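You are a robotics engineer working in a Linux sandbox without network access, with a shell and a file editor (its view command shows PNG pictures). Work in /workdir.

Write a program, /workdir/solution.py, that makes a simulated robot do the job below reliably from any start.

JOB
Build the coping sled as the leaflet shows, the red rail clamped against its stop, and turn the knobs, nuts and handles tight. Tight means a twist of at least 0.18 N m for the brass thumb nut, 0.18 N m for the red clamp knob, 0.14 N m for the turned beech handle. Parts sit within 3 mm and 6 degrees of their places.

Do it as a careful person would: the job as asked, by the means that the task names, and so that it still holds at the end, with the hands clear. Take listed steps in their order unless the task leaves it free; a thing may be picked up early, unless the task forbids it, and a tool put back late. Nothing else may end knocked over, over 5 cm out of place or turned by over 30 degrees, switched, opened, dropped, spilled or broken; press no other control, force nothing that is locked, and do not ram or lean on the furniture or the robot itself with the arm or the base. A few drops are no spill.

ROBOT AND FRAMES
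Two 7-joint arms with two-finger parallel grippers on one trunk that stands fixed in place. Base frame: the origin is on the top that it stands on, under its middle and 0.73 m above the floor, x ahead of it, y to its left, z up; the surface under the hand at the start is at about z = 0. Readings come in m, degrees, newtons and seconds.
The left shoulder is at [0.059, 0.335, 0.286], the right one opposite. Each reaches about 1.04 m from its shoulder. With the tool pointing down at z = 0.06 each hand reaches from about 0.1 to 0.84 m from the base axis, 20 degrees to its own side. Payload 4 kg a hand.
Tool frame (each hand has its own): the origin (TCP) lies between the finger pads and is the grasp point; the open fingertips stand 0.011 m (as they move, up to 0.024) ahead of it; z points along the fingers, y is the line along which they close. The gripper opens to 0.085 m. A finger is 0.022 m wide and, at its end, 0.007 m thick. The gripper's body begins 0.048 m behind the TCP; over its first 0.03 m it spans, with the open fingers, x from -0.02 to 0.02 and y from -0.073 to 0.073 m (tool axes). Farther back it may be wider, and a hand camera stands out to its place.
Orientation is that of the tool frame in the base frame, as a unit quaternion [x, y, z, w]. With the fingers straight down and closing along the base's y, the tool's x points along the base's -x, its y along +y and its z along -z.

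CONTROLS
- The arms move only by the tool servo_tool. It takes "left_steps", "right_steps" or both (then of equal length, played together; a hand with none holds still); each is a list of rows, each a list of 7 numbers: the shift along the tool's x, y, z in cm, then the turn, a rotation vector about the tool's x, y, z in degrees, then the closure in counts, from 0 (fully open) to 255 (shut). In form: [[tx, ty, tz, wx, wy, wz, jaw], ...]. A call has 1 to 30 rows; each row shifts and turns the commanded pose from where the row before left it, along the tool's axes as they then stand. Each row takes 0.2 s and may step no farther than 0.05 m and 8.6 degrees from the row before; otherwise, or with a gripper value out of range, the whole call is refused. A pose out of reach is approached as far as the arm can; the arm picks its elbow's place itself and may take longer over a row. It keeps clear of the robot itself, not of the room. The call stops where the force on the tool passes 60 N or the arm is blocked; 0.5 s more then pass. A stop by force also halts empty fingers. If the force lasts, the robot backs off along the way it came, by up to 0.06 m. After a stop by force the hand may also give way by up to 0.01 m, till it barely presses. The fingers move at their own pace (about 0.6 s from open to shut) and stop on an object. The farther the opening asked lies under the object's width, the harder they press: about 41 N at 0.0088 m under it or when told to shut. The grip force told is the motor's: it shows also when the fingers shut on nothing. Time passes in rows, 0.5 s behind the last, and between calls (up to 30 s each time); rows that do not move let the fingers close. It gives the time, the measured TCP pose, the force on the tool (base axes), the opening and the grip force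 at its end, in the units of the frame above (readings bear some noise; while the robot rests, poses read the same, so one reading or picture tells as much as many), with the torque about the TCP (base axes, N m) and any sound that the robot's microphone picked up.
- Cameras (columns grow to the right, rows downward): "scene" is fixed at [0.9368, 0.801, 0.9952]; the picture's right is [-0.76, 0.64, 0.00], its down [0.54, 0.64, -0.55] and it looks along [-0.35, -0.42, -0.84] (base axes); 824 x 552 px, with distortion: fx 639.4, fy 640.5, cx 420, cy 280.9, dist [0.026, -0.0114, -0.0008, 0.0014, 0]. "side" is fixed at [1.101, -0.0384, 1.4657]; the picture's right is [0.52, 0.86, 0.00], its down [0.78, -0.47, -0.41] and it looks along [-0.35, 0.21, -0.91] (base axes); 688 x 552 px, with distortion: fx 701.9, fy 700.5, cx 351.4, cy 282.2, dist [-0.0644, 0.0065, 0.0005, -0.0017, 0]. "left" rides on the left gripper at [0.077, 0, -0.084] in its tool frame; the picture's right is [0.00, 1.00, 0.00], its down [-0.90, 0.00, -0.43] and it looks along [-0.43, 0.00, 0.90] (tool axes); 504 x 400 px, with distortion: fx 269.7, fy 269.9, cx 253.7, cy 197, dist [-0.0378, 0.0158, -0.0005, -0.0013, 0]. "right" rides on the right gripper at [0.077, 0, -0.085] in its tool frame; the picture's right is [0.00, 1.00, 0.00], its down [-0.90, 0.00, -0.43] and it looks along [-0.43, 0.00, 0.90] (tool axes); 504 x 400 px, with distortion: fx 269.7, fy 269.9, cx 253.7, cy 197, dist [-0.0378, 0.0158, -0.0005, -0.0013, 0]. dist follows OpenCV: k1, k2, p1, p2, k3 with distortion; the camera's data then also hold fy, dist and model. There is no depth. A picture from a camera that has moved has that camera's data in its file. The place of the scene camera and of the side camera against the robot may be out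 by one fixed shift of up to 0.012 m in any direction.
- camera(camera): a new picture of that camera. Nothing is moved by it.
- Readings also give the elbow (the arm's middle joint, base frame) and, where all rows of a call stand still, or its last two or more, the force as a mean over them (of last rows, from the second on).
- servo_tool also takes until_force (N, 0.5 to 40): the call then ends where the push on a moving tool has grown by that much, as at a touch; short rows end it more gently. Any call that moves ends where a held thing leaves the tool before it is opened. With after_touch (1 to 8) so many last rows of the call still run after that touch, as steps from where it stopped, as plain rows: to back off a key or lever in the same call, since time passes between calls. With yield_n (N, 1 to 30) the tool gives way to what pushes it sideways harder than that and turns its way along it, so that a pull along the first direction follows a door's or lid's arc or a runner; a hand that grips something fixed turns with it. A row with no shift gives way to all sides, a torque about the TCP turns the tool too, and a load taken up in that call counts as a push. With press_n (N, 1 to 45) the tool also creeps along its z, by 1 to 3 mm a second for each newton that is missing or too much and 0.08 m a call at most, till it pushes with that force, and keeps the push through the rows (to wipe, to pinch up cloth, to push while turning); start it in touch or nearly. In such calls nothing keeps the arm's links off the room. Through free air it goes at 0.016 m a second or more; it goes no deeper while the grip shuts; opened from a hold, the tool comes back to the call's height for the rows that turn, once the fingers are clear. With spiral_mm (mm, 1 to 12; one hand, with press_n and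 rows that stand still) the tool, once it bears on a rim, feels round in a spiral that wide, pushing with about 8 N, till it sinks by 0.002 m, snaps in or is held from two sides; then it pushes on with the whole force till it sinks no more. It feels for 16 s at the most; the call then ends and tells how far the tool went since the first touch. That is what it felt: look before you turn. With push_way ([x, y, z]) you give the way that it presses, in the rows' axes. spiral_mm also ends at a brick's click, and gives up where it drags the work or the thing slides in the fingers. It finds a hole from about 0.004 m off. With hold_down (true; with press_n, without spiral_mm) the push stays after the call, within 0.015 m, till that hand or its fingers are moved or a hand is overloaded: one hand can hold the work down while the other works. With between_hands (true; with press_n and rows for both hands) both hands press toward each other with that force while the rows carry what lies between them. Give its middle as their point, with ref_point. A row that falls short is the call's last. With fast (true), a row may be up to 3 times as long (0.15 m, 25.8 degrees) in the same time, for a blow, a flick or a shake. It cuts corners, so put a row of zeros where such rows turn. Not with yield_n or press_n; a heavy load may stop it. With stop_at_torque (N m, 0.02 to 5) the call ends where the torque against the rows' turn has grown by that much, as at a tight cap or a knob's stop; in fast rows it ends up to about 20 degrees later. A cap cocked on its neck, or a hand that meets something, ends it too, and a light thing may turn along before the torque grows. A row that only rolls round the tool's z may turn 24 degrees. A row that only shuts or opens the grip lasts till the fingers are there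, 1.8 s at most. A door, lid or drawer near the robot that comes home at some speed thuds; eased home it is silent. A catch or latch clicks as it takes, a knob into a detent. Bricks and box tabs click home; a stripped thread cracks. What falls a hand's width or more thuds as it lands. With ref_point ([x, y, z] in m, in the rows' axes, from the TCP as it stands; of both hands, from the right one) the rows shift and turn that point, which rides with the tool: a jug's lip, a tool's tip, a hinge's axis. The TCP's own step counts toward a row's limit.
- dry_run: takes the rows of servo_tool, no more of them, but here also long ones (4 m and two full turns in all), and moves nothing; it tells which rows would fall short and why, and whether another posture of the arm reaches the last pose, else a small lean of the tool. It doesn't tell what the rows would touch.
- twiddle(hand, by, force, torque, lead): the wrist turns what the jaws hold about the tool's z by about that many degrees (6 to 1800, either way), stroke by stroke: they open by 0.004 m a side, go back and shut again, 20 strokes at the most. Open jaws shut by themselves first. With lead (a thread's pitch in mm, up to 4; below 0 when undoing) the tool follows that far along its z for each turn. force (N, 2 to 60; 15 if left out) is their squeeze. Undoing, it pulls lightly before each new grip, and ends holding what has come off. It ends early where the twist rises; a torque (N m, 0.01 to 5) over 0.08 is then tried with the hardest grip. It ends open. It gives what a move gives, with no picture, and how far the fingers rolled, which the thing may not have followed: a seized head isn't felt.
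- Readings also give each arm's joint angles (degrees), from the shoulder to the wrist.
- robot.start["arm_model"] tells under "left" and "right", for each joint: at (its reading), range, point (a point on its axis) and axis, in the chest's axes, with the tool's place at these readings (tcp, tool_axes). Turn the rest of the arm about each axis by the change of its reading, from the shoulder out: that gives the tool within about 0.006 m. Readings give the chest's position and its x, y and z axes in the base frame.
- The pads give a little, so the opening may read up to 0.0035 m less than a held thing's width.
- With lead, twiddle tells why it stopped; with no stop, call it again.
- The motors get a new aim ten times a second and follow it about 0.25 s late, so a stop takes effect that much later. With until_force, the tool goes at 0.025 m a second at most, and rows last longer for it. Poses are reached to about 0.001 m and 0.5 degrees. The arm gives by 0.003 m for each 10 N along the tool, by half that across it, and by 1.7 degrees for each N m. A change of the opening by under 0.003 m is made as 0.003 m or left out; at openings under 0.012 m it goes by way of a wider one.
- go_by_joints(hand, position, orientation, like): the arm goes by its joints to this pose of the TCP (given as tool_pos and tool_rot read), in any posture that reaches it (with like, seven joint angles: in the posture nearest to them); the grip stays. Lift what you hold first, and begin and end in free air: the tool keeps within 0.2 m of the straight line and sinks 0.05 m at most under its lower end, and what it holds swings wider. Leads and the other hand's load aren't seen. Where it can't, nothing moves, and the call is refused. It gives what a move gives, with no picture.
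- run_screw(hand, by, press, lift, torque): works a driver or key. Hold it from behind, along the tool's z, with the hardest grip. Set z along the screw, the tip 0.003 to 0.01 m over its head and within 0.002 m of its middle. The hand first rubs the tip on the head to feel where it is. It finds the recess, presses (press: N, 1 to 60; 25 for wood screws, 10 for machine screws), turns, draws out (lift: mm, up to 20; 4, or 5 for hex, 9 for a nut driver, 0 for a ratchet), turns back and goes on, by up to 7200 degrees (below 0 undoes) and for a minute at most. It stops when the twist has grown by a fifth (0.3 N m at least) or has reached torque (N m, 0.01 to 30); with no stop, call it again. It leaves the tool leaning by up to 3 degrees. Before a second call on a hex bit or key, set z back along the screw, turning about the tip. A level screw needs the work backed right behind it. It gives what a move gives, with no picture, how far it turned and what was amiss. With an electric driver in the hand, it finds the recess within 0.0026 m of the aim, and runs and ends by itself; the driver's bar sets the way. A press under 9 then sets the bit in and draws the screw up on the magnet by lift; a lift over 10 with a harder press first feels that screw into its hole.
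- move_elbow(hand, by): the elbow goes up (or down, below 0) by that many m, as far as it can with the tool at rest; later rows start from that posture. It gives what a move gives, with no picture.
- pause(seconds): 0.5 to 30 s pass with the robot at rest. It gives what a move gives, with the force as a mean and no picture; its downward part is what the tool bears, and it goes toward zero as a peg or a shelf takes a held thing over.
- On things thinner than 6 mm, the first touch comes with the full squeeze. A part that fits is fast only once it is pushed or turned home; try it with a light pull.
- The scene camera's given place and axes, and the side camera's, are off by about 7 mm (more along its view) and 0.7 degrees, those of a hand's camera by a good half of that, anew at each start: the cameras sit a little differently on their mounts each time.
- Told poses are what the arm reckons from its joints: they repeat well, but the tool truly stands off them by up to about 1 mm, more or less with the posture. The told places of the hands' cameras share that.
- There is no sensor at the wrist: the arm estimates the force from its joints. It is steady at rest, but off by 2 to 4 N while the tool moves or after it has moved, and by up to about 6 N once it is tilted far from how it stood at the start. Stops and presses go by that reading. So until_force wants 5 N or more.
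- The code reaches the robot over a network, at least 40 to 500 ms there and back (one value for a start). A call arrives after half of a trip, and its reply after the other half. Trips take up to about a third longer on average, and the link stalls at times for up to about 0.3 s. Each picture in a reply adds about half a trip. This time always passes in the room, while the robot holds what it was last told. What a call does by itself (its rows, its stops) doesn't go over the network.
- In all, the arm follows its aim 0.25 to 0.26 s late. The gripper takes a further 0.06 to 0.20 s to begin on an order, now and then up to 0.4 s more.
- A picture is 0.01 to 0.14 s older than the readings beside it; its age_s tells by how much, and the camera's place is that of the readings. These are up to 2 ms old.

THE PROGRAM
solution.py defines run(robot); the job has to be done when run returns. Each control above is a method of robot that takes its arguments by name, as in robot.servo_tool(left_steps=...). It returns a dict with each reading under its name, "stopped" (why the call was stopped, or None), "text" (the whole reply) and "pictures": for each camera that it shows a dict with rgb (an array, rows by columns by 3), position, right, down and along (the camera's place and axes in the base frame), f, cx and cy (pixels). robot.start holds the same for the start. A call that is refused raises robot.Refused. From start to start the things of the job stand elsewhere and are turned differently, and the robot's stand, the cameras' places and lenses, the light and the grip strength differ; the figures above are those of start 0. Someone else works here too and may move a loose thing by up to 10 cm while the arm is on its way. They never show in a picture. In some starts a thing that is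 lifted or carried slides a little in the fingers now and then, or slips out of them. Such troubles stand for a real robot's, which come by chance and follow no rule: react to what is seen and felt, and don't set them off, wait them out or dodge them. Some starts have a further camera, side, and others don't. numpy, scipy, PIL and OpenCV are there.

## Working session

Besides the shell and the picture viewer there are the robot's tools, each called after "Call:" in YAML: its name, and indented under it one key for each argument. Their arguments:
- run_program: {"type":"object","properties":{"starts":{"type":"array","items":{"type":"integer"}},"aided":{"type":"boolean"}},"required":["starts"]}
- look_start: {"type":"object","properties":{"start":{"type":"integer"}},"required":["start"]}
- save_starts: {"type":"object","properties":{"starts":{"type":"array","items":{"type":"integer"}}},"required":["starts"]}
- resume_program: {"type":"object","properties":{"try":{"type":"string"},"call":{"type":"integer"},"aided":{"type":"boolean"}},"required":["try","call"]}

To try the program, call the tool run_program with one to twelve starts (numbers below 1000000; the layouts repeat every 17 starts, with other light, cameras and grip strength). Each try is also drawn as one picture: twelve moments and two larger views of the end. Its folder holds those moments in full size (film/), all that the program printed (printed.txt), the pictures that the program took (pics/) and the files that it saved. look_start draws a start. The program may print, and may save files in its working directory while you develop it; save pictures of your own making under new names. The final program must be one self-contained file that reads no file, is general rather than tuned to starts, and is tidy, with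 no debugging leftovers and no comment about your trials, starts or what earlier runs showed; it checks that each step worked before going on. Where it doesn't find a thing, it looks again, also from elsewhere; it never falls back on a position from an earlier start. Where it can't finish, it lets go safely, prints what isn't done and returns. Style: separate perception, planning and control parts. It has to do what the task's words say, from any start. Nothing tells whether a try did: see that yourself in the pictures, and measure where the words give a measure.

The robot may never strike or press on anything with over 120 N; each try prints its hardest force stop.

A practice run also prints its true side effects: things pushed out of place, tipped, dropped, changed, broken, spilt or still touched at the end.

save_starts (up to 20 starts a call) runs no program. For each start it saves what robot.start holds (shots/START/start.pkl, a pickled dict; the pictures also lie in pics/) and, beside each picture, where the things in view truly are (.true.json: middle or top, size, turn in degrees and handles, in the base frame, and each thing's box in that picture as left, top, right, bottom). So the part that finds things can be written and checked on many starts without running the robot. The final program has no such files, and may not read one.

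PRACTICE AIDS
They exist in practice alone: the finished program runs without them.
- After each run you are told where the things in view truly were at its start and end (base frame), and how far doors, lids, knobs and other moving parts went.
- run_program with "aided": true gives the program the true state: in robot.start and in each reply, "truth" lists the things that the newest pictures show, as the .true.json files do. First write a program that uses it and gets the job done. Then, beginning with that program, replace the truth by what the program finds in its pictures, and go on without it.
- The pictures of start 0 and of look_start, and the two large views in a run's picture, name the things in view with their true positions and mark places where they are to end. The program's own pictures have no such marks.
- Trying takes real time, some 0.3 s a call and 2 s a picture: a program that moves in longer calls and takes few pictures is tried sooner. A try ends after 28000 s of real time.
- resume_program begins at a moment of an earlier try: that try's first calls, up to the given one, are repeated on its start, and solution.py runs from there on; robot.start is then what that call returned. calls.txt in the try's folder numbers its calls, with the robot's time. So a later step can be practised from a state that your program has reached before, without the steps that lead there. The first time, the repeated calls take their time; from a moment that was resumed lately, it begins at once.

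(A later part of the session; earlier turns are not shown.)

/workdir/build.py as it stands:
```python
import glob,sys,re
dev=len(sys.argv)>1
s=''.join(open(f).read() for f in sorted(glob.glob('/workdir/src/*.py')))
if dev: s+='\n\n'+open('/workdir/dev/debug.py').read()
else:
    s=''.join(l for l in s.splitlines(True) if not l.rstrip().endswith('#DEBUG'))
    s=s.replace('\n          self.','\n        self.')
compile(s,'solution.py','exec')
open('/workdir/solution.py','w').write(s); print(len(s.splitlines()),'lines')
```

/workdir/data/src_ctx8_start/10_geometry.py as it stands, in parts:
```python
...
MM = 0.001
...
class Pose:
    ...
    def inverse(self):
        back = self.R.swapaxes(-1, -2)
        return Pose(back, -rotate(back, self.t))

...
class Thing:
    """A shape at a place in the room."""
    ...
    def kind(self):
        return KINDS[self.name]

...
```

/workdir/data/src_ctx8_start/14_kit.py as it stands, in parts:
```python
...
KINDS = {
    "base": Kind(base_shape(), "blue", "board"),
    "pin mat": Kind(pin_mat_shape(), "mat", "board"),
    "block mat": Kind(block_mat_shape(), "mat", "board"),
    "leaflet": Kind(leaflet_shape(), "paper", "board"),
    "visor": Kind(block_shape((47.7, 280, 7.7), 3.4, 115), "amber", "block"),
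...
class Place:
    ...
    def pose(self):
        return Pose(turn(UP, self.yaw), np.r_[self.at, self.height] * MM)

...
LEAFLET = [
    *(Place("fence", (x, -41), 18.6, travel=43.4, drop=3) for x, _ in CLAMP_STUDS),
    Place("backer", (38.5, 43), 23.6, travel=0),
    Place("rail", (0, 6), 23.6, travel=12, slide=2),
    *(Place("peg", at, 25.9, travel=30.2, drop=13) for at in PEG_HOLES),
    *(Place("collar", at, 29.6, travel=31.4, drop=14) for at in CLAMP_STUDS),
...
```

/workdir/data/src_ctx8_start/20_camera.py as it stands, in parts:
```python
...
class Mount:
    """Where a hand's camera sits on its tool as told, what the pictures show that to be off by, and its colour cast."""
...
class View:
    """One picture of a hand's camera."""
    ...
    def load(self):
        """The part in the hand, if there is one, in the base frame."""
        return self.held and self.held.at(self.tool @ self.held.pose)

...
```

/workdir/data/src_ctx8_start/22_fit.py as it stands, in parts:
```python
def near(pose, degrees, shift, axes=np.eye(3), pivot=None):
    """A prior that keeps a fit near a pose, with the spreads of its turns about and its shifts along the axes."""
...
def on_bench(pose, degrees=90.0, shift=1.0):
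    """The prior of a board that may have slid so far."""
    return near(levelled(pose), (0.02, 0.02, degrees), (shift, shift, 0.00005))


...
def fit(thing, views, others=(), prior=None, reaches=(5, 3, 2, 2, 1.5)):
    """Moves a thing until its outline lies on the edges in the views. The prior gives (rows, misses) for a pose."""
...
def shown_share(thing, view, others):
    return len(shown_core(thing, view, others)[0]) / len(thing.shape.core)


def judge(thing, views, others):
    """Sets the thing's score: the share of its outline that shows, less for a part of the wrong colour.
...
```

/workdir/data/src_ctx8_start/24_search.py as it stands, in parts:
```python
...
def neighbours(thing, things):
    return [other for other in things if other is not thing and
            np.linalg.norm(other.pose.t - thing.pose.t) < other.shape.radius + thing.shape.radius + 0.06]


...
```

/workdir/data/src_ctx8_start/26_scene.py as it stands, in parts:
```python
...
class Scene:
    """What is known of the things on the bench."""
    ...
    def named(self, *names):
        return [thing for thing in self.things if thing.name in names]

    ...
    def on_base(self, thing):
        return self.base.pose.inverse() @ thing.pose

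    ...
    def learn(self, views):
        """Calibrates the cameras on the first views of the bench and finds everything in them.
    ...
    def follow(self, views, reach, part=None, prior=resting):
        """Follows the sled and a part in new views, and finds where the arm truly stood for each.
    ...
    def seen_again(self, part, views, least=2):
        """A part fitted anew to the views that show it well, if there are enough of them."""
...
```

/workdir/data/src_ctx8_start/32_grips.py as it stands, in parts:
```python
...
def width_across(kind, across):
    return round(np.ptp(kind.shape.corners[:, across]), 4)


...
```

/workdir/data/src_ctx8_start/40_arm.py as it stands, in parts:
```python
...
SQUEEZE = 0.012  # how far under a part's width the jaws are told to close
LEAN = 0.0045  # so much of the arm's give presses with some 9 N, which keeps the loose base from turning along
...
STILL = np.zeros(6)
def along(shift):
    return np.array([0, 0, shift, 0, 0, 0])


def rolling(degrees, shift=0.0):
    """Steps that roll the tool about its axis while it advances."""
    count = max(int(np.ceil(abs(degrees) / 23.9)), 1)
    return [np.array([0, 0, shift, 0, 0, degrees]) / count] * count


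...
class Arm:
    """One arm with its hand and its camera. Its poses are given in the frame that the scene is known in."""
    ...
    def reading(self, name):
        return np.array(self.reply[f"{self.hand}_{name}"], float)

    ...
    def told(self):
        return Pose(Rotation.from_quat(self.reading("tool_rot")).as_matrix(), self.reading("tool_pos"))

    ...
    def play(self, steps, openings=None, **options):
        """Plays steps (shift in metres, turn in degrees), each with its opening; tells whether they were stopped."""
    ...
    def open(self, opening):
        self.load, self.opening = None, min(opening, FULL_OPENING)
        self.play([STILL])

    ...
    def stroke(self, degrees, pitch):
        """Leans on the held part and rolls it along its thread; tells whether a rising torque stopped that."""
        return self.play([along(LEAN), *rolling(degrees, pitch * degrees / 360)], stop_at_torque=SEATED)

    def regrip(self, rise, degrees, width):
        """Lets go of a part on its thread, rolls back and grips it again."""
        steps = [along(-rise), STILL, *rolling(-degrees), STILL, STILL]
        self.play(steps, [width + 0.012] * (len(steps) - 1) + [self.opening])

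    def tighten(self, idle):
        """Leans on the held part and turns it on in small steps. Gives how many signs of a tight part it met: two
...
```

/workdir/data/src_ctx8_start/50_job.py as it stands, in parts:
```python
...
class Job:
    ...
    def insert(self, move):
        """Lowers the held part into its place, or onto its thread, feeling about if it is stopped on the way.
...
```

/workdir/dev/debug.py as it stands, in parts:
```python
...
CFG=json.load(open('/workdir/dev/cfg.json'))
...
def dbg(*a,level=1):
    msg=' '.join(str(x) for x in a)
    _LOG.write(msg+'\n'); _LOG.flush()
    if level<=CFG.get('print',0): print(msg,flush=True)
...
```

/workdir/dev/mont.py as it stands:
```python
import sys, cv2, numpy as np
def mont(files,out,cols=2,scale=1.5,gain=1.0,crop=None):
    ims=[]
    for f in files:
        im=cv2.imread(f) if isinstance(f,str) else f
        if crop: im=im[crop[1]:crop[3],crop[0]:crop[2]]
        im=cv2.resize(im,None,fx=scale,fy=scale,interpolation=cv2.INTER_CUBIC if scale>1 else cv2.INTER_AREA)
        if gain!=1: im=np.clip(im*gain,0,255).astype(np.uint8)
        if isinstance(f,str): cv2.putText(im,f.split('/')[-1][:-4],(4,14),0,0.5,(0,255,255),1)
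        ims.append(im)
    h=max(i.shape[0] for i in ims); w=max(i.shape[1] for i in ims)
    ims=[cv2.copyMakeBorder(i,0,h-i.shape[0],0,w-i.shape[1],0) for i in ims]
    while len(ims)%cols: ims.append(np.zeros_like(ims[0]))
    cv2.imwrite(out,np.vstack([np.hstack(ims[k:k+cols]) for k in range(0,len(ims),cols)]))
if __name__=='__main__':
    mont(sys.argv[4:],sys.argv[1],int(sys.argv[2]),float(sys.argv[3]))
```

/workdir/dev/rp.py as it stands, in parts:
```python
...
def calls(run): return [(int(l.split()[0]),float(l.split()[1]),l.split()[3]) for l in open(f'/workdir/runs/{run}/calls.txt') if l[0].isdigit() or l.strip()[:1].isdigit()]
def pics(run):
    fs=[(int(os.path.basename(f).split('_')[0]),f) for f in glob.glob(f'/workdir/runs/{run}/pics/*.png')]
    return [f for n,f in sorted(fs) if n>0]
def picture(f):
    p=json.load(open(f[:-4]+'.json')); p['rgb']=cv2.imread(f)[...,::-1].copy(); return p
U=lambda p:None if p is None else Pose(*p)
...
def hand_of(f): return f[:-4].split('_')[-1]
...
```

View /workdir/runs/023_start31/film.png

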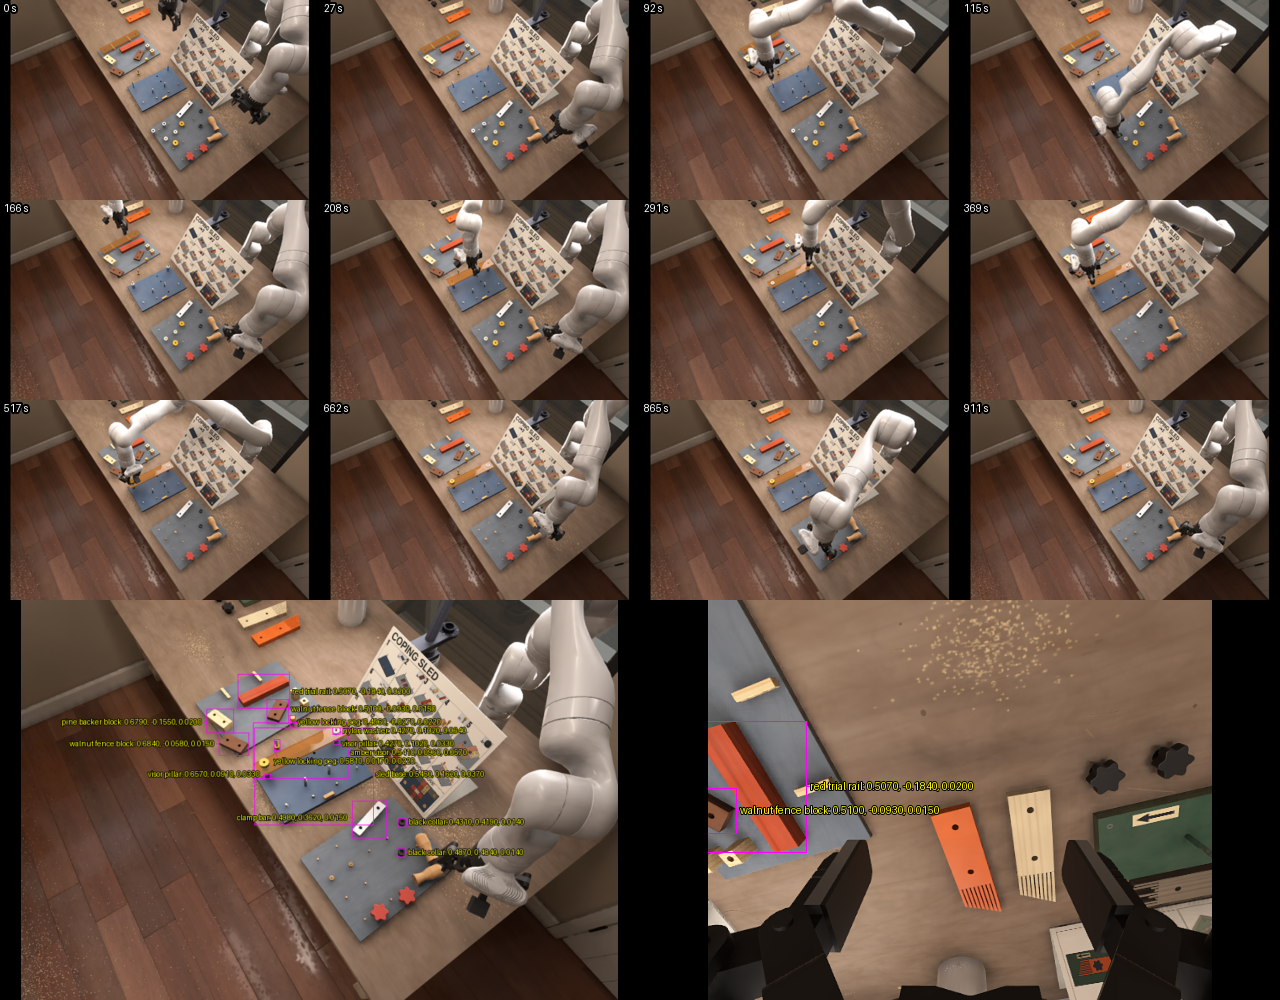

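```bash
cd /workdir; ls runs/022_start47/pics/*.png | xargs -n1 basename | sort -n | awk -F_ '$1>=60 && $1<=240' | tr '\n' ' '; cd runs/022_start47/pics; python3 ../../../dev/mont.py /tmp/m.png 4 0.8 $(ls *.png | sort -n | awk -F_ '$1>=120 && $1<=222' | head -16)
```

```text
060_left.png 071_left.png 075_right.png 086_right.png 089_right.png 100_right.png 102_right.png 113_right.png 116_right.png 125_right.png 129_left.png 139_left.png 143_left.png 154_left.png 156_left.png 166_left.png 169_left.png 179_left.png 181_left.png 191_left.png 194_left.png 204_left.png 207_left.png 216_left.png 220_left.png 229_left.png 232_left.png 
```

View /tmp/m.png

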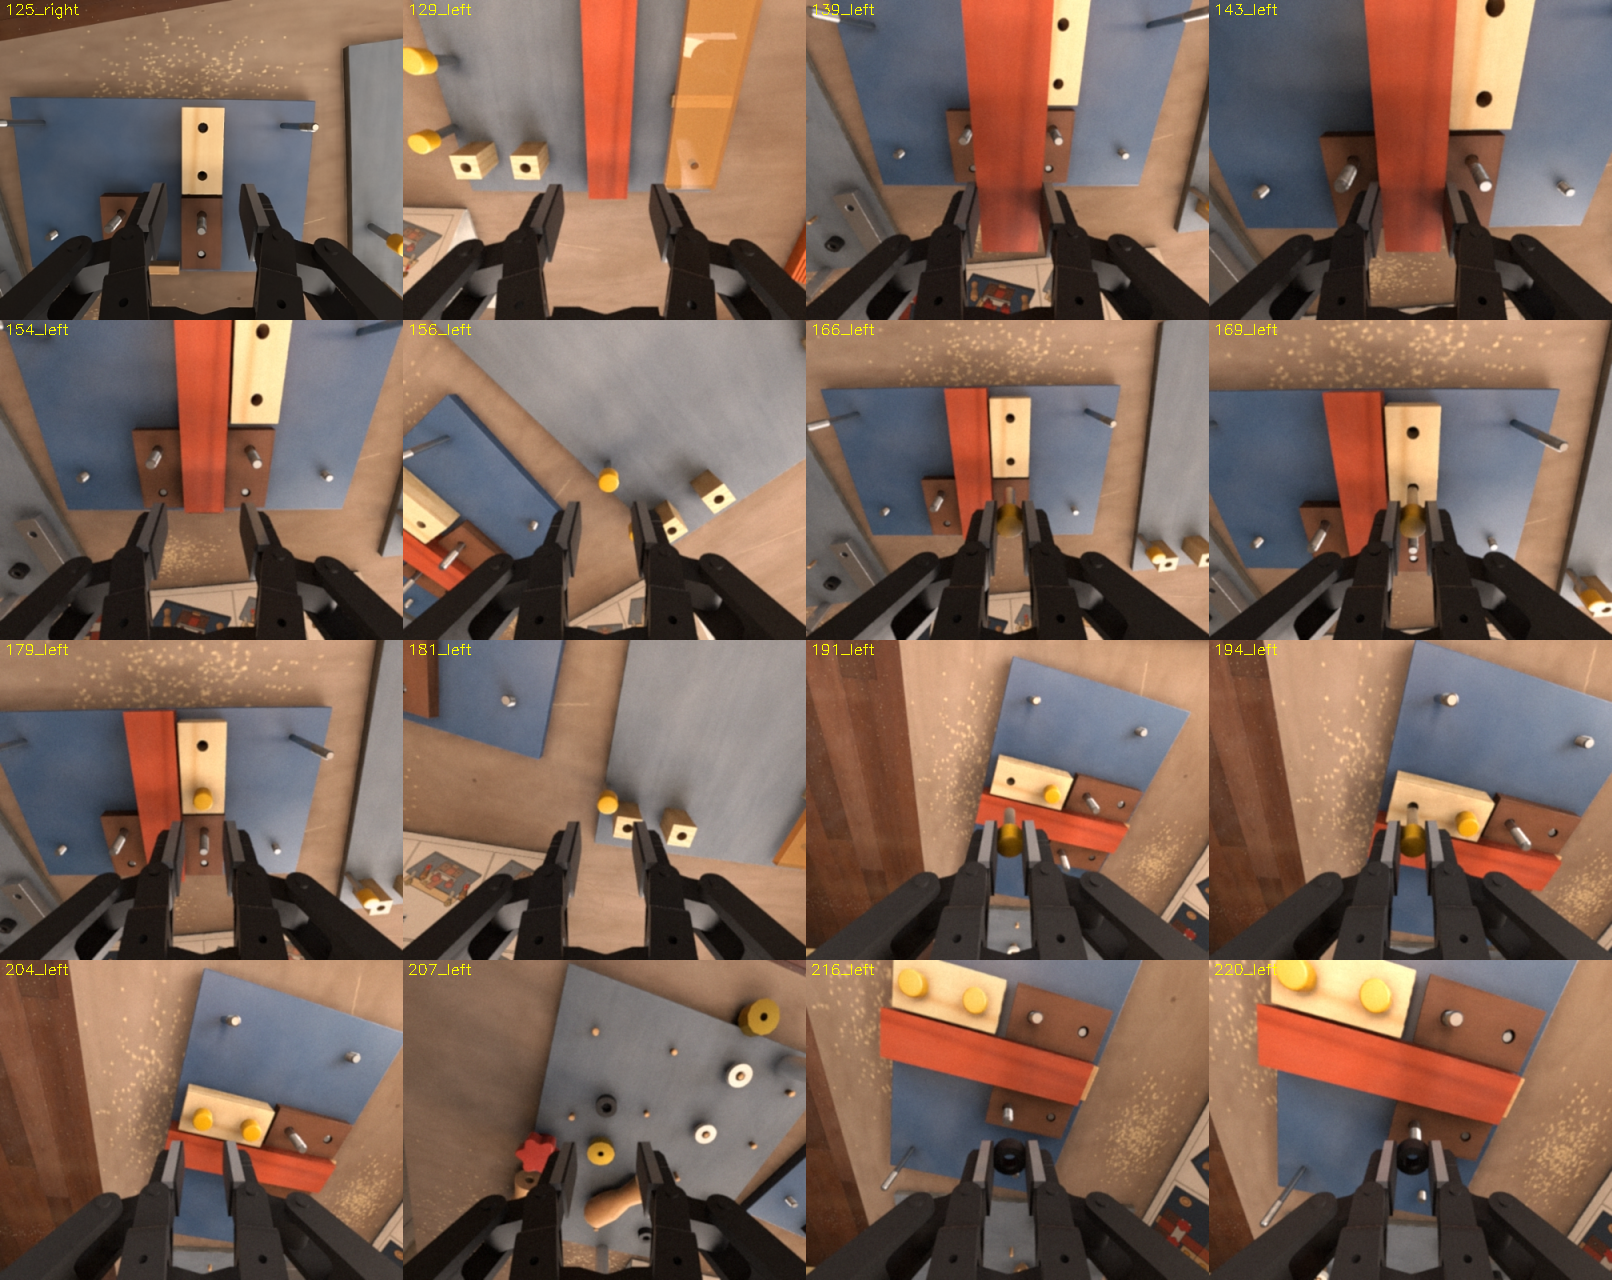

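```bash
cd /workdir; cat dev/rp.py; cat dev/lib.py | head -40; cat runs/022_start47/pics/154_left.json | head -c 700; echo; sed -n 1,149p src/22_fit.py
```

```text
# offline access to a run's states and pictures
from draw import *
import os,re
def calls(run): return [(int(l.split()[0]),float(l.split()[1]),l.split()[3]) for l in open(f'/workdir/runs/{run}/calls.txt') if l[0].isdigit() or l.strip()[:1].isdigit()]
def pics(run):
    fs=[(int(os.path.basename(f).split('_')[0]),f) for f in glob.glob(f'/workdir/runs/{run}/pics/*.png')]
    return [f for n,f in sorted(fs) if n>0]
def picture(f):
    p=json.load(open(f[:-4]+'.json')); p['rgb']=cv2.imread(f)[...,::-1].copy(); return p
U=lambda p:None if p is None else Pose(*p)
def state(run,k):
    st=pickle.load(open(f'/workdir/runs/{run}/state{k:02d}.pkl','rb')); sc=Scene()
    for n,p,s,ob,rests,pl in st['things']: sc.things.append(Thing(n,KINDS[n].shape,U(p),s,U(ob),LEAFLET[pl[0]] if pl else None,rests))
    return sc,{h:Mount(U(a[0]),U(a[1]),a[2]) for h,a in st['arms'].items()},st['clock']
def hand_of(f): return f[:-4].split('_')[-1]
def snap(run,n):
    st=pickle.load(open(f'/workdir/runs/{run}/snap{n:03d}.pkl','rb')); sc=Scene(); P=pics(run)
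    for nm,p,s,ob,rests,pl in st['things']: sc.things.append(Thing(nm,KINDS[nm].shape,U(p),s,U(ob),LEAFLET[pl[0]] if pl else None,rests))
    mounts={h:Mount(U(a[0]),U(a[1]),a[2]) for h,a in st['mounts'].items()}
    views=[View(picture(P[k]),mounts[h],w,held and Thing(held[0],KINDS[held[0]].shape,U(held[1]))) for k,h,w,held in st['views']]
    return sc,views,st
import glob as _g
for _f in sorted(_g.glob('/workdir/src/*.py')):
    exec(compile(open(_f).read(),_f,'exec'))
{"position": [0.6258, 0.1757, 0.1973], "right": [-0.1729, -0.985, -0.002], "down": [-0.882, 0.1539, 0.4455], "along": [-0.4384, 0.0788, -0.8953], "f": 269.7, "cx": 253.7, "cy": 197.0, "fy": 269.9, "dist": [-0.0378, 0.0158, -0.0005, -0.0013, 0], "model": "radial", "age_s": 0.022}


def near(pose, degrees, shift, axes=np.eye(3), pivot=None):
    """A prior that keeps a fit near a pose, with the spreads of its turns about and its shifts along the axes."""
    spreads = np.r_[np.broadcast_to(np.radians(degrees), 3), np.broadcast_to(shift, 3)]
    rows = np.kron(np.eye(2), axes.T) * 2 / spreads[:, None]
    if pivot is not None:
        rows[3:, :3] = np.cross(pivot - pose.t, rows[3:, 3:])
    return lambda fitted: (rows, rows @ pose.step_from(fitted))


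def levelled(pose):
    """The nearest pose that stands level on the bench."""
    return Pose(swing(pose.axis, UP) @ pose.R, pose.t * (1, 1, 0))


def on_bench(pose, degrees=90.0, shift=1.0):
    """The prior of a board that may have slid so far."""
    return near(levelled(pose), (0.02, 0.02, degrees), (shift, shift, 0.00005))


def resting(part):
    """The prior of a part that may have been nudged where it lies."""
    return near(part.pose, (2, 2, 6) if part.pose.tilt < 1 else 5, (0.004, 0.004, 0.0003))


def placed(part):
    """The prior of a part that has been let go of in its place."""
    return near(part.pose, (2, 2, 10), 0.003)


def fit(thing, views, others=(), prior=None, reaches=(5, 3, 2, 2, 1.5)):
    """Moves a thing until its outline lies on the edges in the views. The prior gives (rows, misses) for a pose."""
    for reach in reaches:
        normal, right = np.diag([30.0] * 3 + [3e4] * 3), np.zeros(6)
        for view in views:
            edges = find_edges(thing, view, others, reach)
            rows, weights = edges.rows(thing.pose.t), edges.weights(0.7 * reach)
            normal += rows.T @ (rows * weights[:, None])
            right += rows.T @ (edges.offsets * weights)
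        if prior:
            rows, misses = prior(thing.pose)
            normal += rows.T @ rows
            right += rows.T @ misses
        thing = thing.at(thing.pose.nudged(np.linalg.solve(normal, right)))
    return thing


def shown_core(thing, view, others):
    """Rows and columns of those points of a thing's body that a view shows."""
    core = thing.pose(thing.shape.core)
    rows, columns, shown = view.cells(view.project(core))
    shown &= ~hidden(core, view.pose.t, in_the_way(thing, view, others))
    return rows[shown], columns[shown]


def shown_share(thing, view, others):
    return len(shown_core(thing, view, others)[0]) / len(thing.shape.core)


def judge(thing, views, others):
    """Sets the thing's score: the share of its outline that shows, less for a part of the wrong colour.
    Gives the evidence for it, which grows with the length of that outline."""
    edges = [find_edges(thing, view, others, 2) for view in views]
    thing.exposed = sum(each.expected.sum() for each in edges)
    thing.score = sum(each.matches(1.15) for each in edges) / (thing.exposed + 5)
    if thing.kind.form != "board":
        colours = np.concatenate([view.colour(thing.kind.colour)[shown_core(thing, view, others)] for view in views])
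        colour = (colours.sum() / 255 + 0.5) / (len(colours) + 3)
        thing.score *= 0.4 + 0.6 * min(colour / (0.05 if thing.kind.colour == "metal" else 0.4), 1)
    return (thing.score - 0.3) * thing.exposed


def camera_rows(edges, view):
    """How the offsets answer to a turn and a shift of the camera along its own axes."""
    return -edges.rows(view.pose.t) @ np.kron(np.eye(2), view.told.R)


def mount_prior(mount):
    return near(Pose(), 0.8, 0.008)(mount.error)


def colour_cast(views):
    """A camera's colour cast, from the bare bench, the mats and the base, which fill most of its pictures."""
    seen = np.vstack([view.tints[~view.blind][::173, :2] for view in views])
    middles = np.array([COLOURS[name][0][:2] for name in GROUND_COLOURS])

    def likelihood(cast):
        misses = ((seen[:, None] - middles - cast) ** 2).sum(-1)
        return np.log(0.02 + np.exp(-misses / 0.045 ** 2) @ (1, 0.6, 0.2)).sum()

    cast = np.array(max(itertools.product(np.arange(-0.24, 0.25, 0.03), repeat=2), key=likelihood))
    for radius in (0.07, 0.05, 0.04):
        misses = np.vstack([seen - middle - cast for middle in middles[:2]])
        cast += np.median(misses[np.linalg.norm(misses, axis=1) < radius], axis=0)
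    return tuple(cast)


def adjust(views, priors, scenery, reaches, mounts=()):
    """Fits each view's slack, the poses of the things that have priors, and the given mounts, all together."""
    block = {id(item): np.arange(6 * k, 6 * k + 6) for k, item in enumerate([*mounts, *views, *priors])}

    def add(items, rows, misses, weights=1.0):
        index = np.concatenate([block[id(item)] for item in items])
        normal[np.ix_(index, index)] += (rows.T * weights) @ rows
        right[index] += (rows.T * weights) @ misses

    for reach in reaches:
        normal, right = np.zeros((6 * len(block),) * 2), np.zeros(6 * len(block))
        for mount in mounts:
            add([mount], *mount_prior(mount))
        for thing, prior in priors.items():
            add([thing], *prior(thing.pose))
        for view in views:
            add([view], *near(Pose(), 0.07, 0.0006)(view.slack))
            movers = [view.mount, view] if mounts else [view]
            if mounts:
                edges = find_edges(view.fingers, view, [], reach)
                add([view.mount], camera_rows(edges, view), edges.offsets, 0.3 * edges.weights(0.6 * reach))
            for thing in priors:
                if view.inside(view.project(thing.pose(thing.shape.core)), 0).any():
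                    edges = find_edges(thing, view, [other for other in scenery if other is not thing], reach)
                    rows = np.hstack([camera_rows(edges, view)] * len(movers) + [edges.rows(thing.pose.t)])
                    add([*movers, thing], rows, edges.offsets, edges.weights(0.6 * reach))
        step = np.linalg.solve(normal, right)
        for mount in mounts:
            mount.error = mount.error.nudged(step[block[id(mount)]])
        for view in views:
            view.slack = view.slack.nudged(step[block[id(view)]])
        for thing in priors:
            thing.pose = thing.pose.nudged(step[block[id(thing)]])


def fit_in_hand(load, view):
    """A held part's pose in the tool's frame. It is taken to sit as before unless the view shows that it slid."""
    tool, before = view.tool, load.at(view.tool @ load.pose)
    pads = tool(UP * (fingertip(view.width) - 0.007))
    askew = 2.5 if load.name == "peg" else 0.7  # a peg's short head doesn't make it stand square between the pads
    firm = fit(before, [view], (), near(before.pose, (askew, 2, 0.5), np.array([0.6, 0.3, 0.4]) * MM, tool.R, pads))
    candidates = [firm]
    for slid in (0, 0.003, 0.007):
        start = before.at(before.pose.shifted(-slid * UP))
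        sliding = near(start.pose, (askew, 6, 1), np.array([2, 0.4, 0]) * MM + 0.004 * np.abs(tool.R[2]), tool.R, pads)
        candidates.append(fit(start, [view], (), sliding, (8, 6, 4, 3, 2, 2, 1.5)))
    for thing in candidates:
        judge(thing, [view], ())
    best = max(candidates, key=lambda thing: thing.score + 0.08 * (thing is firm)
               - 0.02 * np.degrees(np.linalg.norm(thing.pose.step_from(before.pose)[:3])))
    return best.at(tool.inverse() @ best.pose)
```

```bash
cd /workdir/dev; export OMP_NUM_THREADS=1 OPENBLAS_NUM_THREADS=1; cat > r47.py <<'E'
from rp import *
import sys
run='022_start47'; P=pics(run)
st=pickle.load(open(glob.glob('/workdir/runs/019_start30/state00.pkl')[0],'rb'))
mounts={h:Mount(U(a[0])) for h,a in st['arms'].items()}
views=[View(picture(f),mounts[hand_of(f)],0.085,None) for f in P[:15]]
sc=Scene(); print(sc.learn(views), sc.base.pose.t.round(4))
for h,m in mounts.items(): print(h,(m.error.t*1000).round(1))
rail=sc.named('rail')[0]; print('rail start',rail.pose.t.round(4),'truth .473 -.149')
base=sc.base
for f in P[15:]:
    n=int(os.path.basename(f).split('_')[0])
    if n<150 or 300<n<830 and n not in (333,449,461): continue
    v=View(picture(f),mounts[hand_of(f)],0.03 if n<840 else 0.085,None)
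    extra=[Thing(p.name,KINDS[p.name].shape,base.pose@p.pose) for p in LEAFLET[:4]]
    b=fit(base,[v],extra,on_bench(base.pose,2,0.004),(9,6,4,3,2,1.5)); judge(b,[v],extra)
    if b.exposed<40 or b.score<0.35: continue
    base=b
    things=[Thing(p.name,KINDS[p.name].shape,base.pose@p.pose) for p in LEAFLET[:20 if n>800 else 4]]
    r=things[3]; o=[t for t in things if t is not r]
    r=fit(r,[v],o+[base],near(r.pose,(0.05,0.05,3),(0.005,0.005,0.0001)),(5,3,2,2,1.5)); judge(r,[v],o+[base])
    print(n,'base %.2f/%d'%(b.score,b.exposed),(b.pose.t[:2]*1000).round(1),'rail %.2f'%r.score,((base.pose.inverse()@r.pose).t*1000).round(1))
E
time python3 r47.py
```

```text
True [0.586  0.1836 0.    ]
left [ 1.4  1.1 -0.8]
right [ 0.4  1.8 -0.6]
rail start [ 0.4726 -0.1484  0.0192] truth .473 -.149
154 base 0.60/135 [585.5 183. ] rail 0.78 [ 0.2  6.2 23.6]
156 base 0.65/101 [585.2 183.1] rail 0.68 [-1.1  6.  23.6]
166 base 0.54/169 [585.8 182.9] rail 0.70 [-0.3  5.8 23.6]
169 base 0.54/113 [585.1 182.6] rail 0.57 [-0.3  6.4 23.6]
179 base 0.57/144 [585.5 182.9] rail 0.62 [-0.   5.9 23.6]
181 base 0.64/46 [585.5 182.8] rail 0.00 [ 0.   6.  23.6]
191 base 0.53/94 [585.2 183. ] rail 0.69 [-0.3  6.2 23.6]
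194 base 0.54/77 [585.1 183. ] rail 0.53 [-0.2  6.1 23.6]
204 base 0.57/85 [585.  183.2] rail 0.72 [-0.2  6.2 23.6]
207 base 0.71/43 [585.6 183.3] rail 0.00 [ 0.   6.  23.6]
216 base 0.51/98 [585.2 183.3] rail 0.78 [-0.1  6.3 23.6]
220 base 0.48/83 [585.1 183.3] rail 0.77 [-0.2  6.2 23.6]
229 base 0.54/98 [585.2 183.2] rail 0.79 [-0.2  6.3 23.6]
241 base 0.61/99 [585.7 182.8] rail 0.79 [ 0.2  6.2 23.6]
245 base 0.49/106 [585.9 183. ] rail 0.75 [ 0.4  6.2 23.6]
254 base 0.60/102 [585.7 182.9] rail 0.78 [ 0.2  6.1 23.6]
266 base 0.45/86 [585.4 183.3] rail 0.63 [-0.1  6.2 23.6]
269 base 0.40/89 [585.5 183.8] rail 0.62 [ 0.1  6.1 23.6]
280 base 0.52/84 [585.1 183.3] rail 0.69 [-0.2  6.3 23.6]
292 base 0.52/148 [585.1 182.9] rail 0.58 [ 0.1  6.7 23.6]
295 base 0.45/115 [585.6 182.9] rail 0.59 [ 0.1  6.  23.6]
333 base 0.49/133 [587.2 182.8] rail 0.58 [-0.4  8.9 23.6]
449 base 0.51/123 [588.2 182.9] rail 0.50 [-0.2  4.7 23.6]
461 base 0.52/110 [588.1 182.7] rail 0.47 [-0.2  5.8 23.6]
real	0m31.504s
user	0m30.728s
sys	0m0.470s
```

```bash
cd /workdir; python3 - <<'E'
import sys; sys.path.insert(0,'dev')
import glob,os
L=[l.split() for l in open('runs/022_start47/calls.txt') if l.strip()[:1].isdigit()]
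cams=[l for l in L if l[3]=='camera']
P=sorted(int(os.path.basename(f).split('_')[0]) for f in glob.glob('runs/022_start47/pics/*.png') if not os.path.basename(f).startswith('000'))
print(len(cams),len(P))
m=dict(zip(P,cams))
for n in (280,282,292,295,333): print(n,m[n])
a=int(m[295][0]); b=int(m[333][0])
print([(l[0],l[1],l[3][:5]) for l in L[a-1:b]])
E
cd runs/022_start47/pics; python3 ../../../dev/mont.py /tmp/m.png 3 1.2 292_left.png 295_left.png 333_left.png
```

```text
117 117
280 ['243', '424.5', 's', 'camera']
282 ['245', '429.8', 's', 'camera']
292 ['254', '445.2', 's', 'camera']
295 ['257', '449.4', 's', 'camera']
333 ['291', '563.5', 's', 'camera']
[('257', '449.4', 'camer'), ('258', '450.9', 'servo'), ('259', '452.1', 'servo'), ('260', '453.3', 'servo'), ('261', '455.2', 'servo'), ('262', '457.7', 'servo'), ('263', '463.1', 'servo'), ('264', '468.0', 'servo'), ('265', '473.4', 'servo'), ('266', '477.6', 'servo'), ('267', '483.2', 'servo'), ('268', '487.4', 'servo'), ('269', '492.7', 'servo'), ('270', '496.9', 'servo'), ('271', '502.5', 'servo'), ('272', '506.8', 'servo'), ('273', '512.2', 'servo'), ('274', '516.5', 'servo'), ('275', '522.0', 'servo'), ('276', '528.2', 'servo'), ('277', '533.8', 'servo'), ('278', '538.0', 'servo'), ('279', '543.6', 'servo'), ('280', '546.8', 'servo'), ('281', '550.4', 'servo'), ('282', '551.4', 'servo'), ('283', '552.4', 'servo'), ('284', '553.4', 'servo'), ('285', '554.4', 'servo'), ('286', '555.4', 'servo'), ('287', '557.5', 'servo'), ('288', '559.0', 'servo'), ('289', '560.2', 'servo'), ('290', '563.2', 'move_'), ('291', '563.5', 'camer')]
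```

View /tmp/m.png

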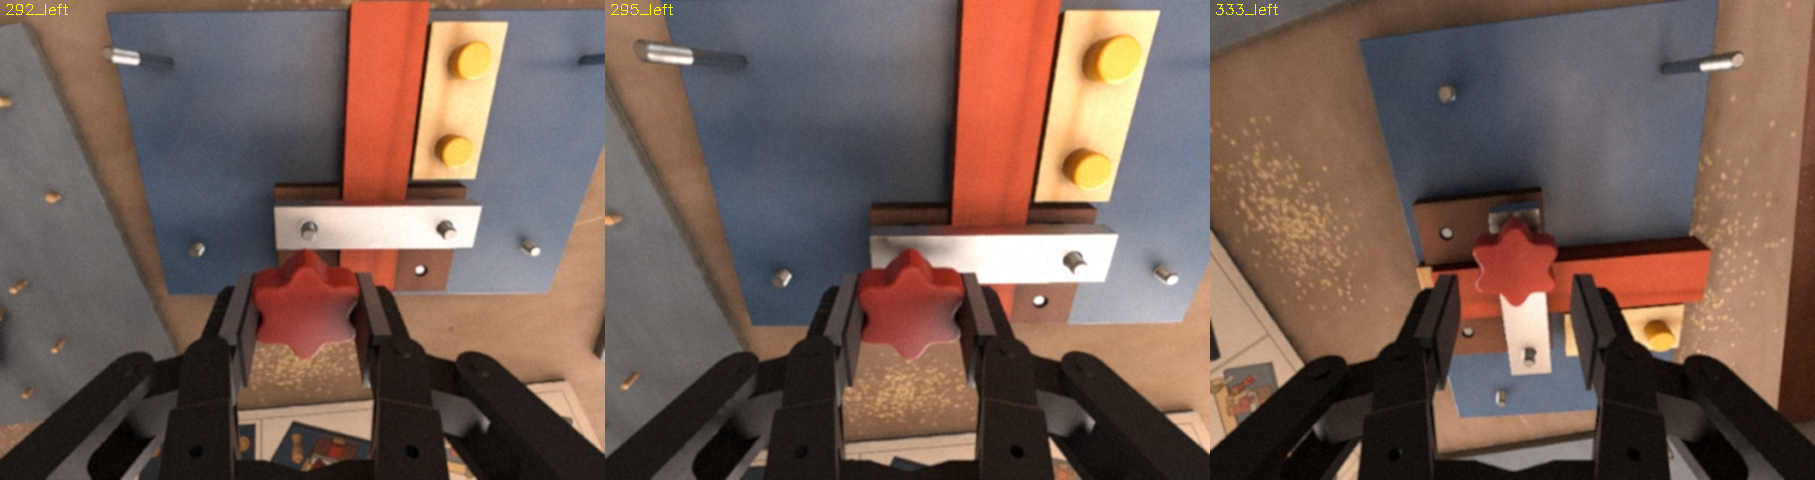

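```bash
cd /workdir; cat > dev/rail1.py <<'E'
def rail_at(arm,tag):
    r=arm.robot.camera(camera=arm.hand); t=r['truth']
    if isinstance(t,dict): t=t.get('things',t.get(arm.hand,list(t.values())[0]))
    g=lambda n:[x for x in t if x['name']==n][0]
    b,rl,bar=g('sled base'),g('red trial rail'),g('clamp bar')
    dbg(tag,'base',b['centre'][:2],b['yaw'],'rail',rl['centre'],rl['yaw'],'bar',bar['centre'],bar['tilt'],'tcp',arm.told.t.round(4),'F',arm.reading('contact_force'),'T',arm.twist,'w',arm.width,'j7',arm.roll,level=0)
def run(robot):
    arm=Arm(robot,'left'); w=width_across(KINDS['knob'],1); arm.opening=w-SQUEEZE
    rail_at(arm,'start')
    low=arm.told.t[2]-0.0015
    for k in range(9):
        if CFG.get('soft'):
            steps=[along(-LEAN),STILL,*rolling(-240),STILL,STILL,STILL,STILL,STILL]
            arm.play(steps,[w+0.012]*(len(steps)-4)+[w+0.006,w+0.003,w,arm.opening])
        else: arm.regrip(LEAN,240,w)
        rail_at(arm,'regrip')
        s=arm.stroke(240,1.25*MM); rail_at(arm,'stroke%d'%s)
        if s and k>5: break
    arm.regrip(0.002,60*round((arm.roll+45)/60),w); rail_at(arm,'regrip')
    print(arm.tighten(0)); rail_at(arm,'tight')
    arm.play([along(-LEAN/2)]); arm.open(w+0.008); rail_at(arm,'open')
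    arm.play([along(-0.04)]*2); rail_at(arm,'up')
E
echo '{"print":0,"stop":99,"limit":3000,"patch":"/workdir/dev/rail1.py"}' > dev/cfg.json; python3 build.py dev
```

```text
2452 lines
```

Call:
resume_program:
  try: "022_start47"
  call: 262
  aided: true

```text
start 47: the program ran to its end; ended at 573 s after 49 calls; force stops 0; side effects: none; picture: runs/024_start47/film.png
truly, at the start (base frame, m): sled base middle [0.586, 0.183, 0.037], turned -100.0 degrees; amber visor middle [0.536, -0.228, 0.023], turned 179.0 degrees; red trial rail middle [0.473, -0.149, 0.02], turned 89.0 degrees; pine backer block middle [0.659, -0.167, 0.02], turned -101.0 degrees; clamp bar middle [0.465, 0.387, 0.015], turned 180.0 degrees; walnut fence block middle [0.685, -0.087, 0.015], turned -81.0 degrees; yellow locking peg middle [0.512, -0.026, 0.031], turned -83.0 degrees; black collar middle [0.447, 0.444, 0.014], turned -73.0 degrees; visor pillar middle [0.396, 0.488, 0.029], turned 36.0 degrees; nylon washer middle [0.67, 0.45, 0.02], turned 90.0 degrees; walnut fence block middle [0.585, -0.048, 0.015], turned 109.0 degrees; yellow locking peg middle [0.456, -0.009, 0.031], turned -177.0 degrees; black collar middle [0.606, 0.549, 0.014], turned -76.0 degrees; visor pillar middle [0.691, 0.408, 0.029], turned -127.0 degrees; nylon washer middle [0.61, 0.45, 0.02], turned 90.0 degrees; brass thumb nut middle [0.714, 0.455, 0.01], turned 133.0 degrees
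truly, at the end (base frame, m): sled base middle [0.587, 0.183, 0.037], turned -100.0 degrees; amber visor middle [0.536, -0.228, 0.023], turned 179.0 degrees; red trial rail middle [0.596, 0.181, 0.024], turned 79.0 degrees; pine backer block middle [0.623, 0.137, 0.024], turned -100.0 degrees; clamp bar middle [0.568, 0.186, 0.041], turned 80.0 degrees; walnut fence block middle [0.54, 0.152, 0.019], turned -101.0 degrees; yellow locking peg middle [0.602, 0.141, 0.027], turned -51.0 degrees; black collar middle [0.561, 0.148, 0.03], turned -47.0 degrees; visor pillar middle [0.396, 0.488, 0.029], turned 36.0 degrees; nylon washer middle [0.67, 0.45, 0.02], turned 90.0 degrees; walnut fence block middle [0.554, 0.228, 0.019], turned 80.0 degrees; yellow locking peg middle [0.643, 0.134, 0.027], turned 88.0 degrees; black collar middle [0.574, 0.224, 0.03], turned -180.0 degrees; visor pillar middle [0.691, 0.408, 0.029], turned -127.0 degrees; nylon washer middle [0.61, 0.45, 0.02], turned 90.0 degrees; brass thumb nut middle [0.714, 0.455, 0.01], turned 133.0 degrees
F [1.9 0.5 0.9] T -0.01 w 0.038 j7 -81.6
stroke0 base [0.586, 0.184] -100.0 rail [0.595, 0.182, 0.024] 79.0 bar [0.567, 0.186, 0.041] 0 tcp [0.5735 0.2248 0.084 ] F [-1.4  1.   9.3] T -0.13 w 0.038 j7 78.4
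regrip base [0.586, 0.184] -100.0 rail [0.595, 0.182, 0.024] 79.0 bar [0.567, 0.186, 0.041] 0 tcp [0.5735 0.225  0.0837] F [0.8 1.1 0.3] T -0.18 w 0.038 j7 -83.6
stroke0 base [0.587, 0.184] -100.0 rail [0.595, 0.182, 0.024] 79.0 bar [0.567, 0.186, 0.041] 0 tcp [0.5732 0.224  0.0828] F [-2.5  2.   6. ] T 0.01 w 0.038 j7 81.4
regrip base [0.586, 0.183] -100.0 rail [0.595, 0.182, 0.024] 80.0 bar [0.567, 0.186, 0.041] 0 tcp [0.5735 0.2243 0.0832] F [ 1.4 -0.5  0.7] T -0.11 w 0.038 j7 -83.9
stroke0 base [0.586, 0.183] -100.0 rail [0.595, 0.182, 0.024] 80.0 bar [0.567, 0.186, 0.041] 0 tcp [0.5733 0.2242 0.0823] F [-5.1  2.8  7.1] T 0.1 w 0.038 j7 80.2
regrip base [0.586, 0.183] -100.0 rail [0.595, 0.182, 0.024] 80.0 bar [0.567, 0.186, 0.041] 0 tcp [0.5733 0.224  0.0827] F [ 0.1 -0.8  1.1] T -0.13 w 0.038 j7 -81.6
stroke0 base [0.586, 0.183] -100.0 rail [0.595, 0.182, 0.024] 80.0 bar [0.567, 0.186, 0.041] 0 tcp [0.5733 0.2245 0.0813] F [-4.5  2.1  9.9] T -0.1 w 0.038 j7 76.0
regrip base [0.586, 0.183] -100.0 rail [0.595, 0.182, 0.024] 80.0 bar [0.567, 0.186, 0.041] 0 tcp [0.5733 0.2247 0.0816] F [-1.2 -0.4  1.8] T -0.07 w 0.038 j7 -84.0
stroke0 base [0.586, 0.183] -100.0 rail [0.595, 0.182, 0.024] 80.0 bar [0.567, 0.186, 0.041] 0 tcp [0.5731 0.2241 0.0808] F [-2.6  1.5  8.6] T -0.06 w 0.038 j7 79.0
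regrip base [0.586, 0.183] -100.0 rail [0.595, 0.182, 0.024] 80.0 bar [0.567, 0.186, 0.041] 0 tcp [0.5738 0.2245 0.0806] F [-0.2  1.2 -0.4] T -0.07 w 0.038 j7 -84.0
stroke1 base [0.586, 0.183] -100.0 rail [0.595, 0.182, 0.024] 80.0 bar [0.567, 0.186, 0.041] 0 tcp [0.5737 0.2241 0.0801] F [0.1 1.7 0.8] T -0.18 w 0.038 j7 11.9
regrip base [0.586, 0.183] -100.0 rail [0.595, 0.182, 0.024] 80.0 bar [0.567, 0.186, 0.041] 0 tcp [0.5729 0.2241 0.0819] F [-0.4 -0.4 -0.2] T 0.08 w 0.038 j7 -19.4
2
tight base [0.587, 0.183] -100.0 rail [0.596, 0.181, 0.024] 79.0 bar [0.568, 0.186, 0.041] 0 tcp [0.5744 0.224  0.0818] F [-1.1  1.7  7.4] T 0.58 w 0.038 j7 -10.2
open base [0.587, 0.183] -100.0 rail [0.596, 0.181, 0.024] 79.0 bar [0.568, 0.186, 0.041] 0 tcp [0.5744 0.224  0.0818] F [-0.1  1.3  0.3] T -0.08 w 0.0448 j7 -9.8
up base [0.587, 0.183] -100.0 rail [0.596, 0.181, 0.024] 79.0 bar [0.568, 0.186, 0.041] 0 tcp [0.5736 0.2232 0.1599] F [ 0.4  0.4 -1.1] T -0.21 w 0.0448 j7 -12.5
```

```bash
cd /workdir; head -9 runs/024_start47/log.txt | cut -c1-200; cd runs/024_start47/pics; ls *_left.png | sort -n | tail -24 | tr '\n' ' '
```

```text
start base [0.587, 0.183] -100.0 rail [0.596, 0.182, 0.024] 79.0 bar [0.568, 0.186, 0.041] 0 tcp [0.5743 0.225  0.0862] F [-1.1  0.1  5.3] T -0.04 w 0.038 j7 70.8
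regrip base [0.587, 0.183] -100.0 rail [0.596, 0.182, 0.024] 79.0 bar [0.568, 0.186, 0.041] 0 tcp [0.574  0.2244 0.0868] F [ 2.6 -0.1 -0.8] T -0.12 w 0.038 j7 -84.0
stroke0 base [0.587, 0.183] -100.0 rail [0.596, 0.182, 0.024] 79.0 bar [0.568, 0.186, 0.041] 0 tcp [0.5739 0.2246 0.0857] F [-2.7  3.5  9.1] T 0.04 w 0.038 j7 80.7
regrip base [0.587, 0.183] -100.0 rail [0.596, 0.182, 0.024] 79.0 bar [0.568, 0.186, 0.041] 0 tcp [0.574  0.2245 0.0856] F [1.7 1.2 1.4] T -0.03 w 0.038 j7 -83.0
stroke0 base [0.587, 0.183] -100.0 rail [0.596, 0.182, 0.024] 79.0 bar [0.568, 0.186, 0.041] 0 tcp [0.5736 0.2245 0.085 ] F [-3.5  1.8  7.4] T 0.03 w 0.038 j7 79.4
regrip base [0.587, 0.183] -100.0 rail [0.596, 0.182, 0.024] 79.0 bar [0.568, 0.186, 0.041] 0 tcp [0.5738 0.2246 0.0858] F [ 2.3  0.4 -1.9] T -0.02 w 0.038 j7 -80.3
stroke0 base [0.587, 0.183] -100.0 rail [0.596, 0.182, 0.024] 79.0 bar [0.568, 0.186, 0.041] 0 tcp [0.5734 0.224  0.0849] F [-2.5  1.9  9.7] T 0.11 w 0.038 j7 76.0
regrip base [0.586, 0.183] -100.0 rail [0.595, 0.182, 0.024] 80.0 bar [0.567, 0.186, 0.041] 0 tcp [0.5737 0.2238 0.085 ] F [1.9 0.5 0.9] T -0.01 w 0.038 j7 -81.6
stroke0 base [0.586, 0.184] -100.0 rail [0.595, 0.182, 0.024] 79.0 bar [0.567, 0.186, 0.041] 0 tcp [0.5735 0.2248 0.084 ] F [-1.4  1.   9.3] T -0.13 w 0.038 j7 78.4
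302_left.png 304_left.png 307_left.png 309_left.png 311_left.png 313_left.png 315_left.png 318_left.png 320_left.png 322_left.png 324_left.png 326_left.png 329_left.png 331_left.png 333_left.png 335_left.png 337_left.png 340_left.png 342_left.png 344_left.png 349_left.png 352_left.png 354_left.png 
```

```bash
cd /workdir/dev; export OMP_NUM_THREADS=1 OPENBLAS_NUM_THREADS=1; cat > r47b.py <<'E'
from rp import *
from mont import mont
run='022_start47'; P=pics(run)
st=pickle.load(open('/workdir/runs/019_start30/state00.pkl','rb'))
mounts={h:Mount(U(a[0])) for h,a in st['arms'].items()}
views=[View(picture(f),mounts[hand_of(f)],0.085,None) for f in P[:15]]
sc=Scene(); sc.learn(views)
sc.things=[t for t in sc.things if t.kind.form=='board']
for p in LEAFLET[:9]: sc.things.append(Thing(p.name,KINDS[p.name].shape,sc.base.pose@p.pose,1,p.pose,p))
rail=sc.named('rail')[0]
Q=[f for f in pics('024_start47') if int(os.path.basename(f).split('_')[0])>=302]
for f in [f for f in P if 270<int(os.path.basename(f).split('_')[0])<300]+Q[:6]+Q[-3:]:
    v=View(picture(f),mounts['left'],0.038,None)
    ok=sc.follow([v],0.04); s=sc.seen_again(rail,[v],1)
    print(os.path.basename(f),ok,(sc.base.pose.t[:2]*1000).round(1),'share %.2f'%shown_share(rail,v,neighbours(rail,sc.things)), s and (round(s.score,2),(sc.on_base(s).t*1000).round(1)))
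mont([P[[int(os.path.basename(f).split('_')[0]) for f in P].index(280)]]+Q[:2],'/tmp/m.png',3,1.2)
E
python3 r47b.py
```

```text
280_left.png True [585.2 183.4] share 0.82 (np.float64(0.79), array([-0.1,  6.3, 23.9]))
282_left.png True [585.2 183.4] share 0.00 None
292_left.png True [585.4 183.2] share 0.74 (np.float64(0.68), array([-0.4,  5.9, 25.5]))
295_left.png True [585.8 183.2] share 0.62 (np.float64(0.63), array([-0.3,  3.1, 25.1]))
302_left.png True [586.3 183.9] share 0.84 (np.float64(0.73), array([ 0.3,  7.5, 25.3]))
304_left.png True [586.5 183.5] share 0.24 None
307_left.png True [586.2 184. ] share 0.84 (np.float64(0.74), array([ 0.3,  7.4, 25.2]))
309_left.png True [586.9 183.4] share 0.24 None
311_left.png True [586.2 184. ] share 0.84 (np.float64(0.75), array([ 0.3,  7.3, 25.3]))
313_left.png True [586.5 183.3] share 0.24 None
349_left.png True [586.9 182.9] share 0.70 (np.float64(0.71), array([-0.4,  8.6, 24.8]))
352_left.png True [587.  182.9] share 0.70 (np.float64(0.56), array([ 0.1,  7. , 23.7]))
354_left.png True [587.  182.9] share 0.76 (np.float64(0.63), array([-1.1,  8.3, 27.3]))
```

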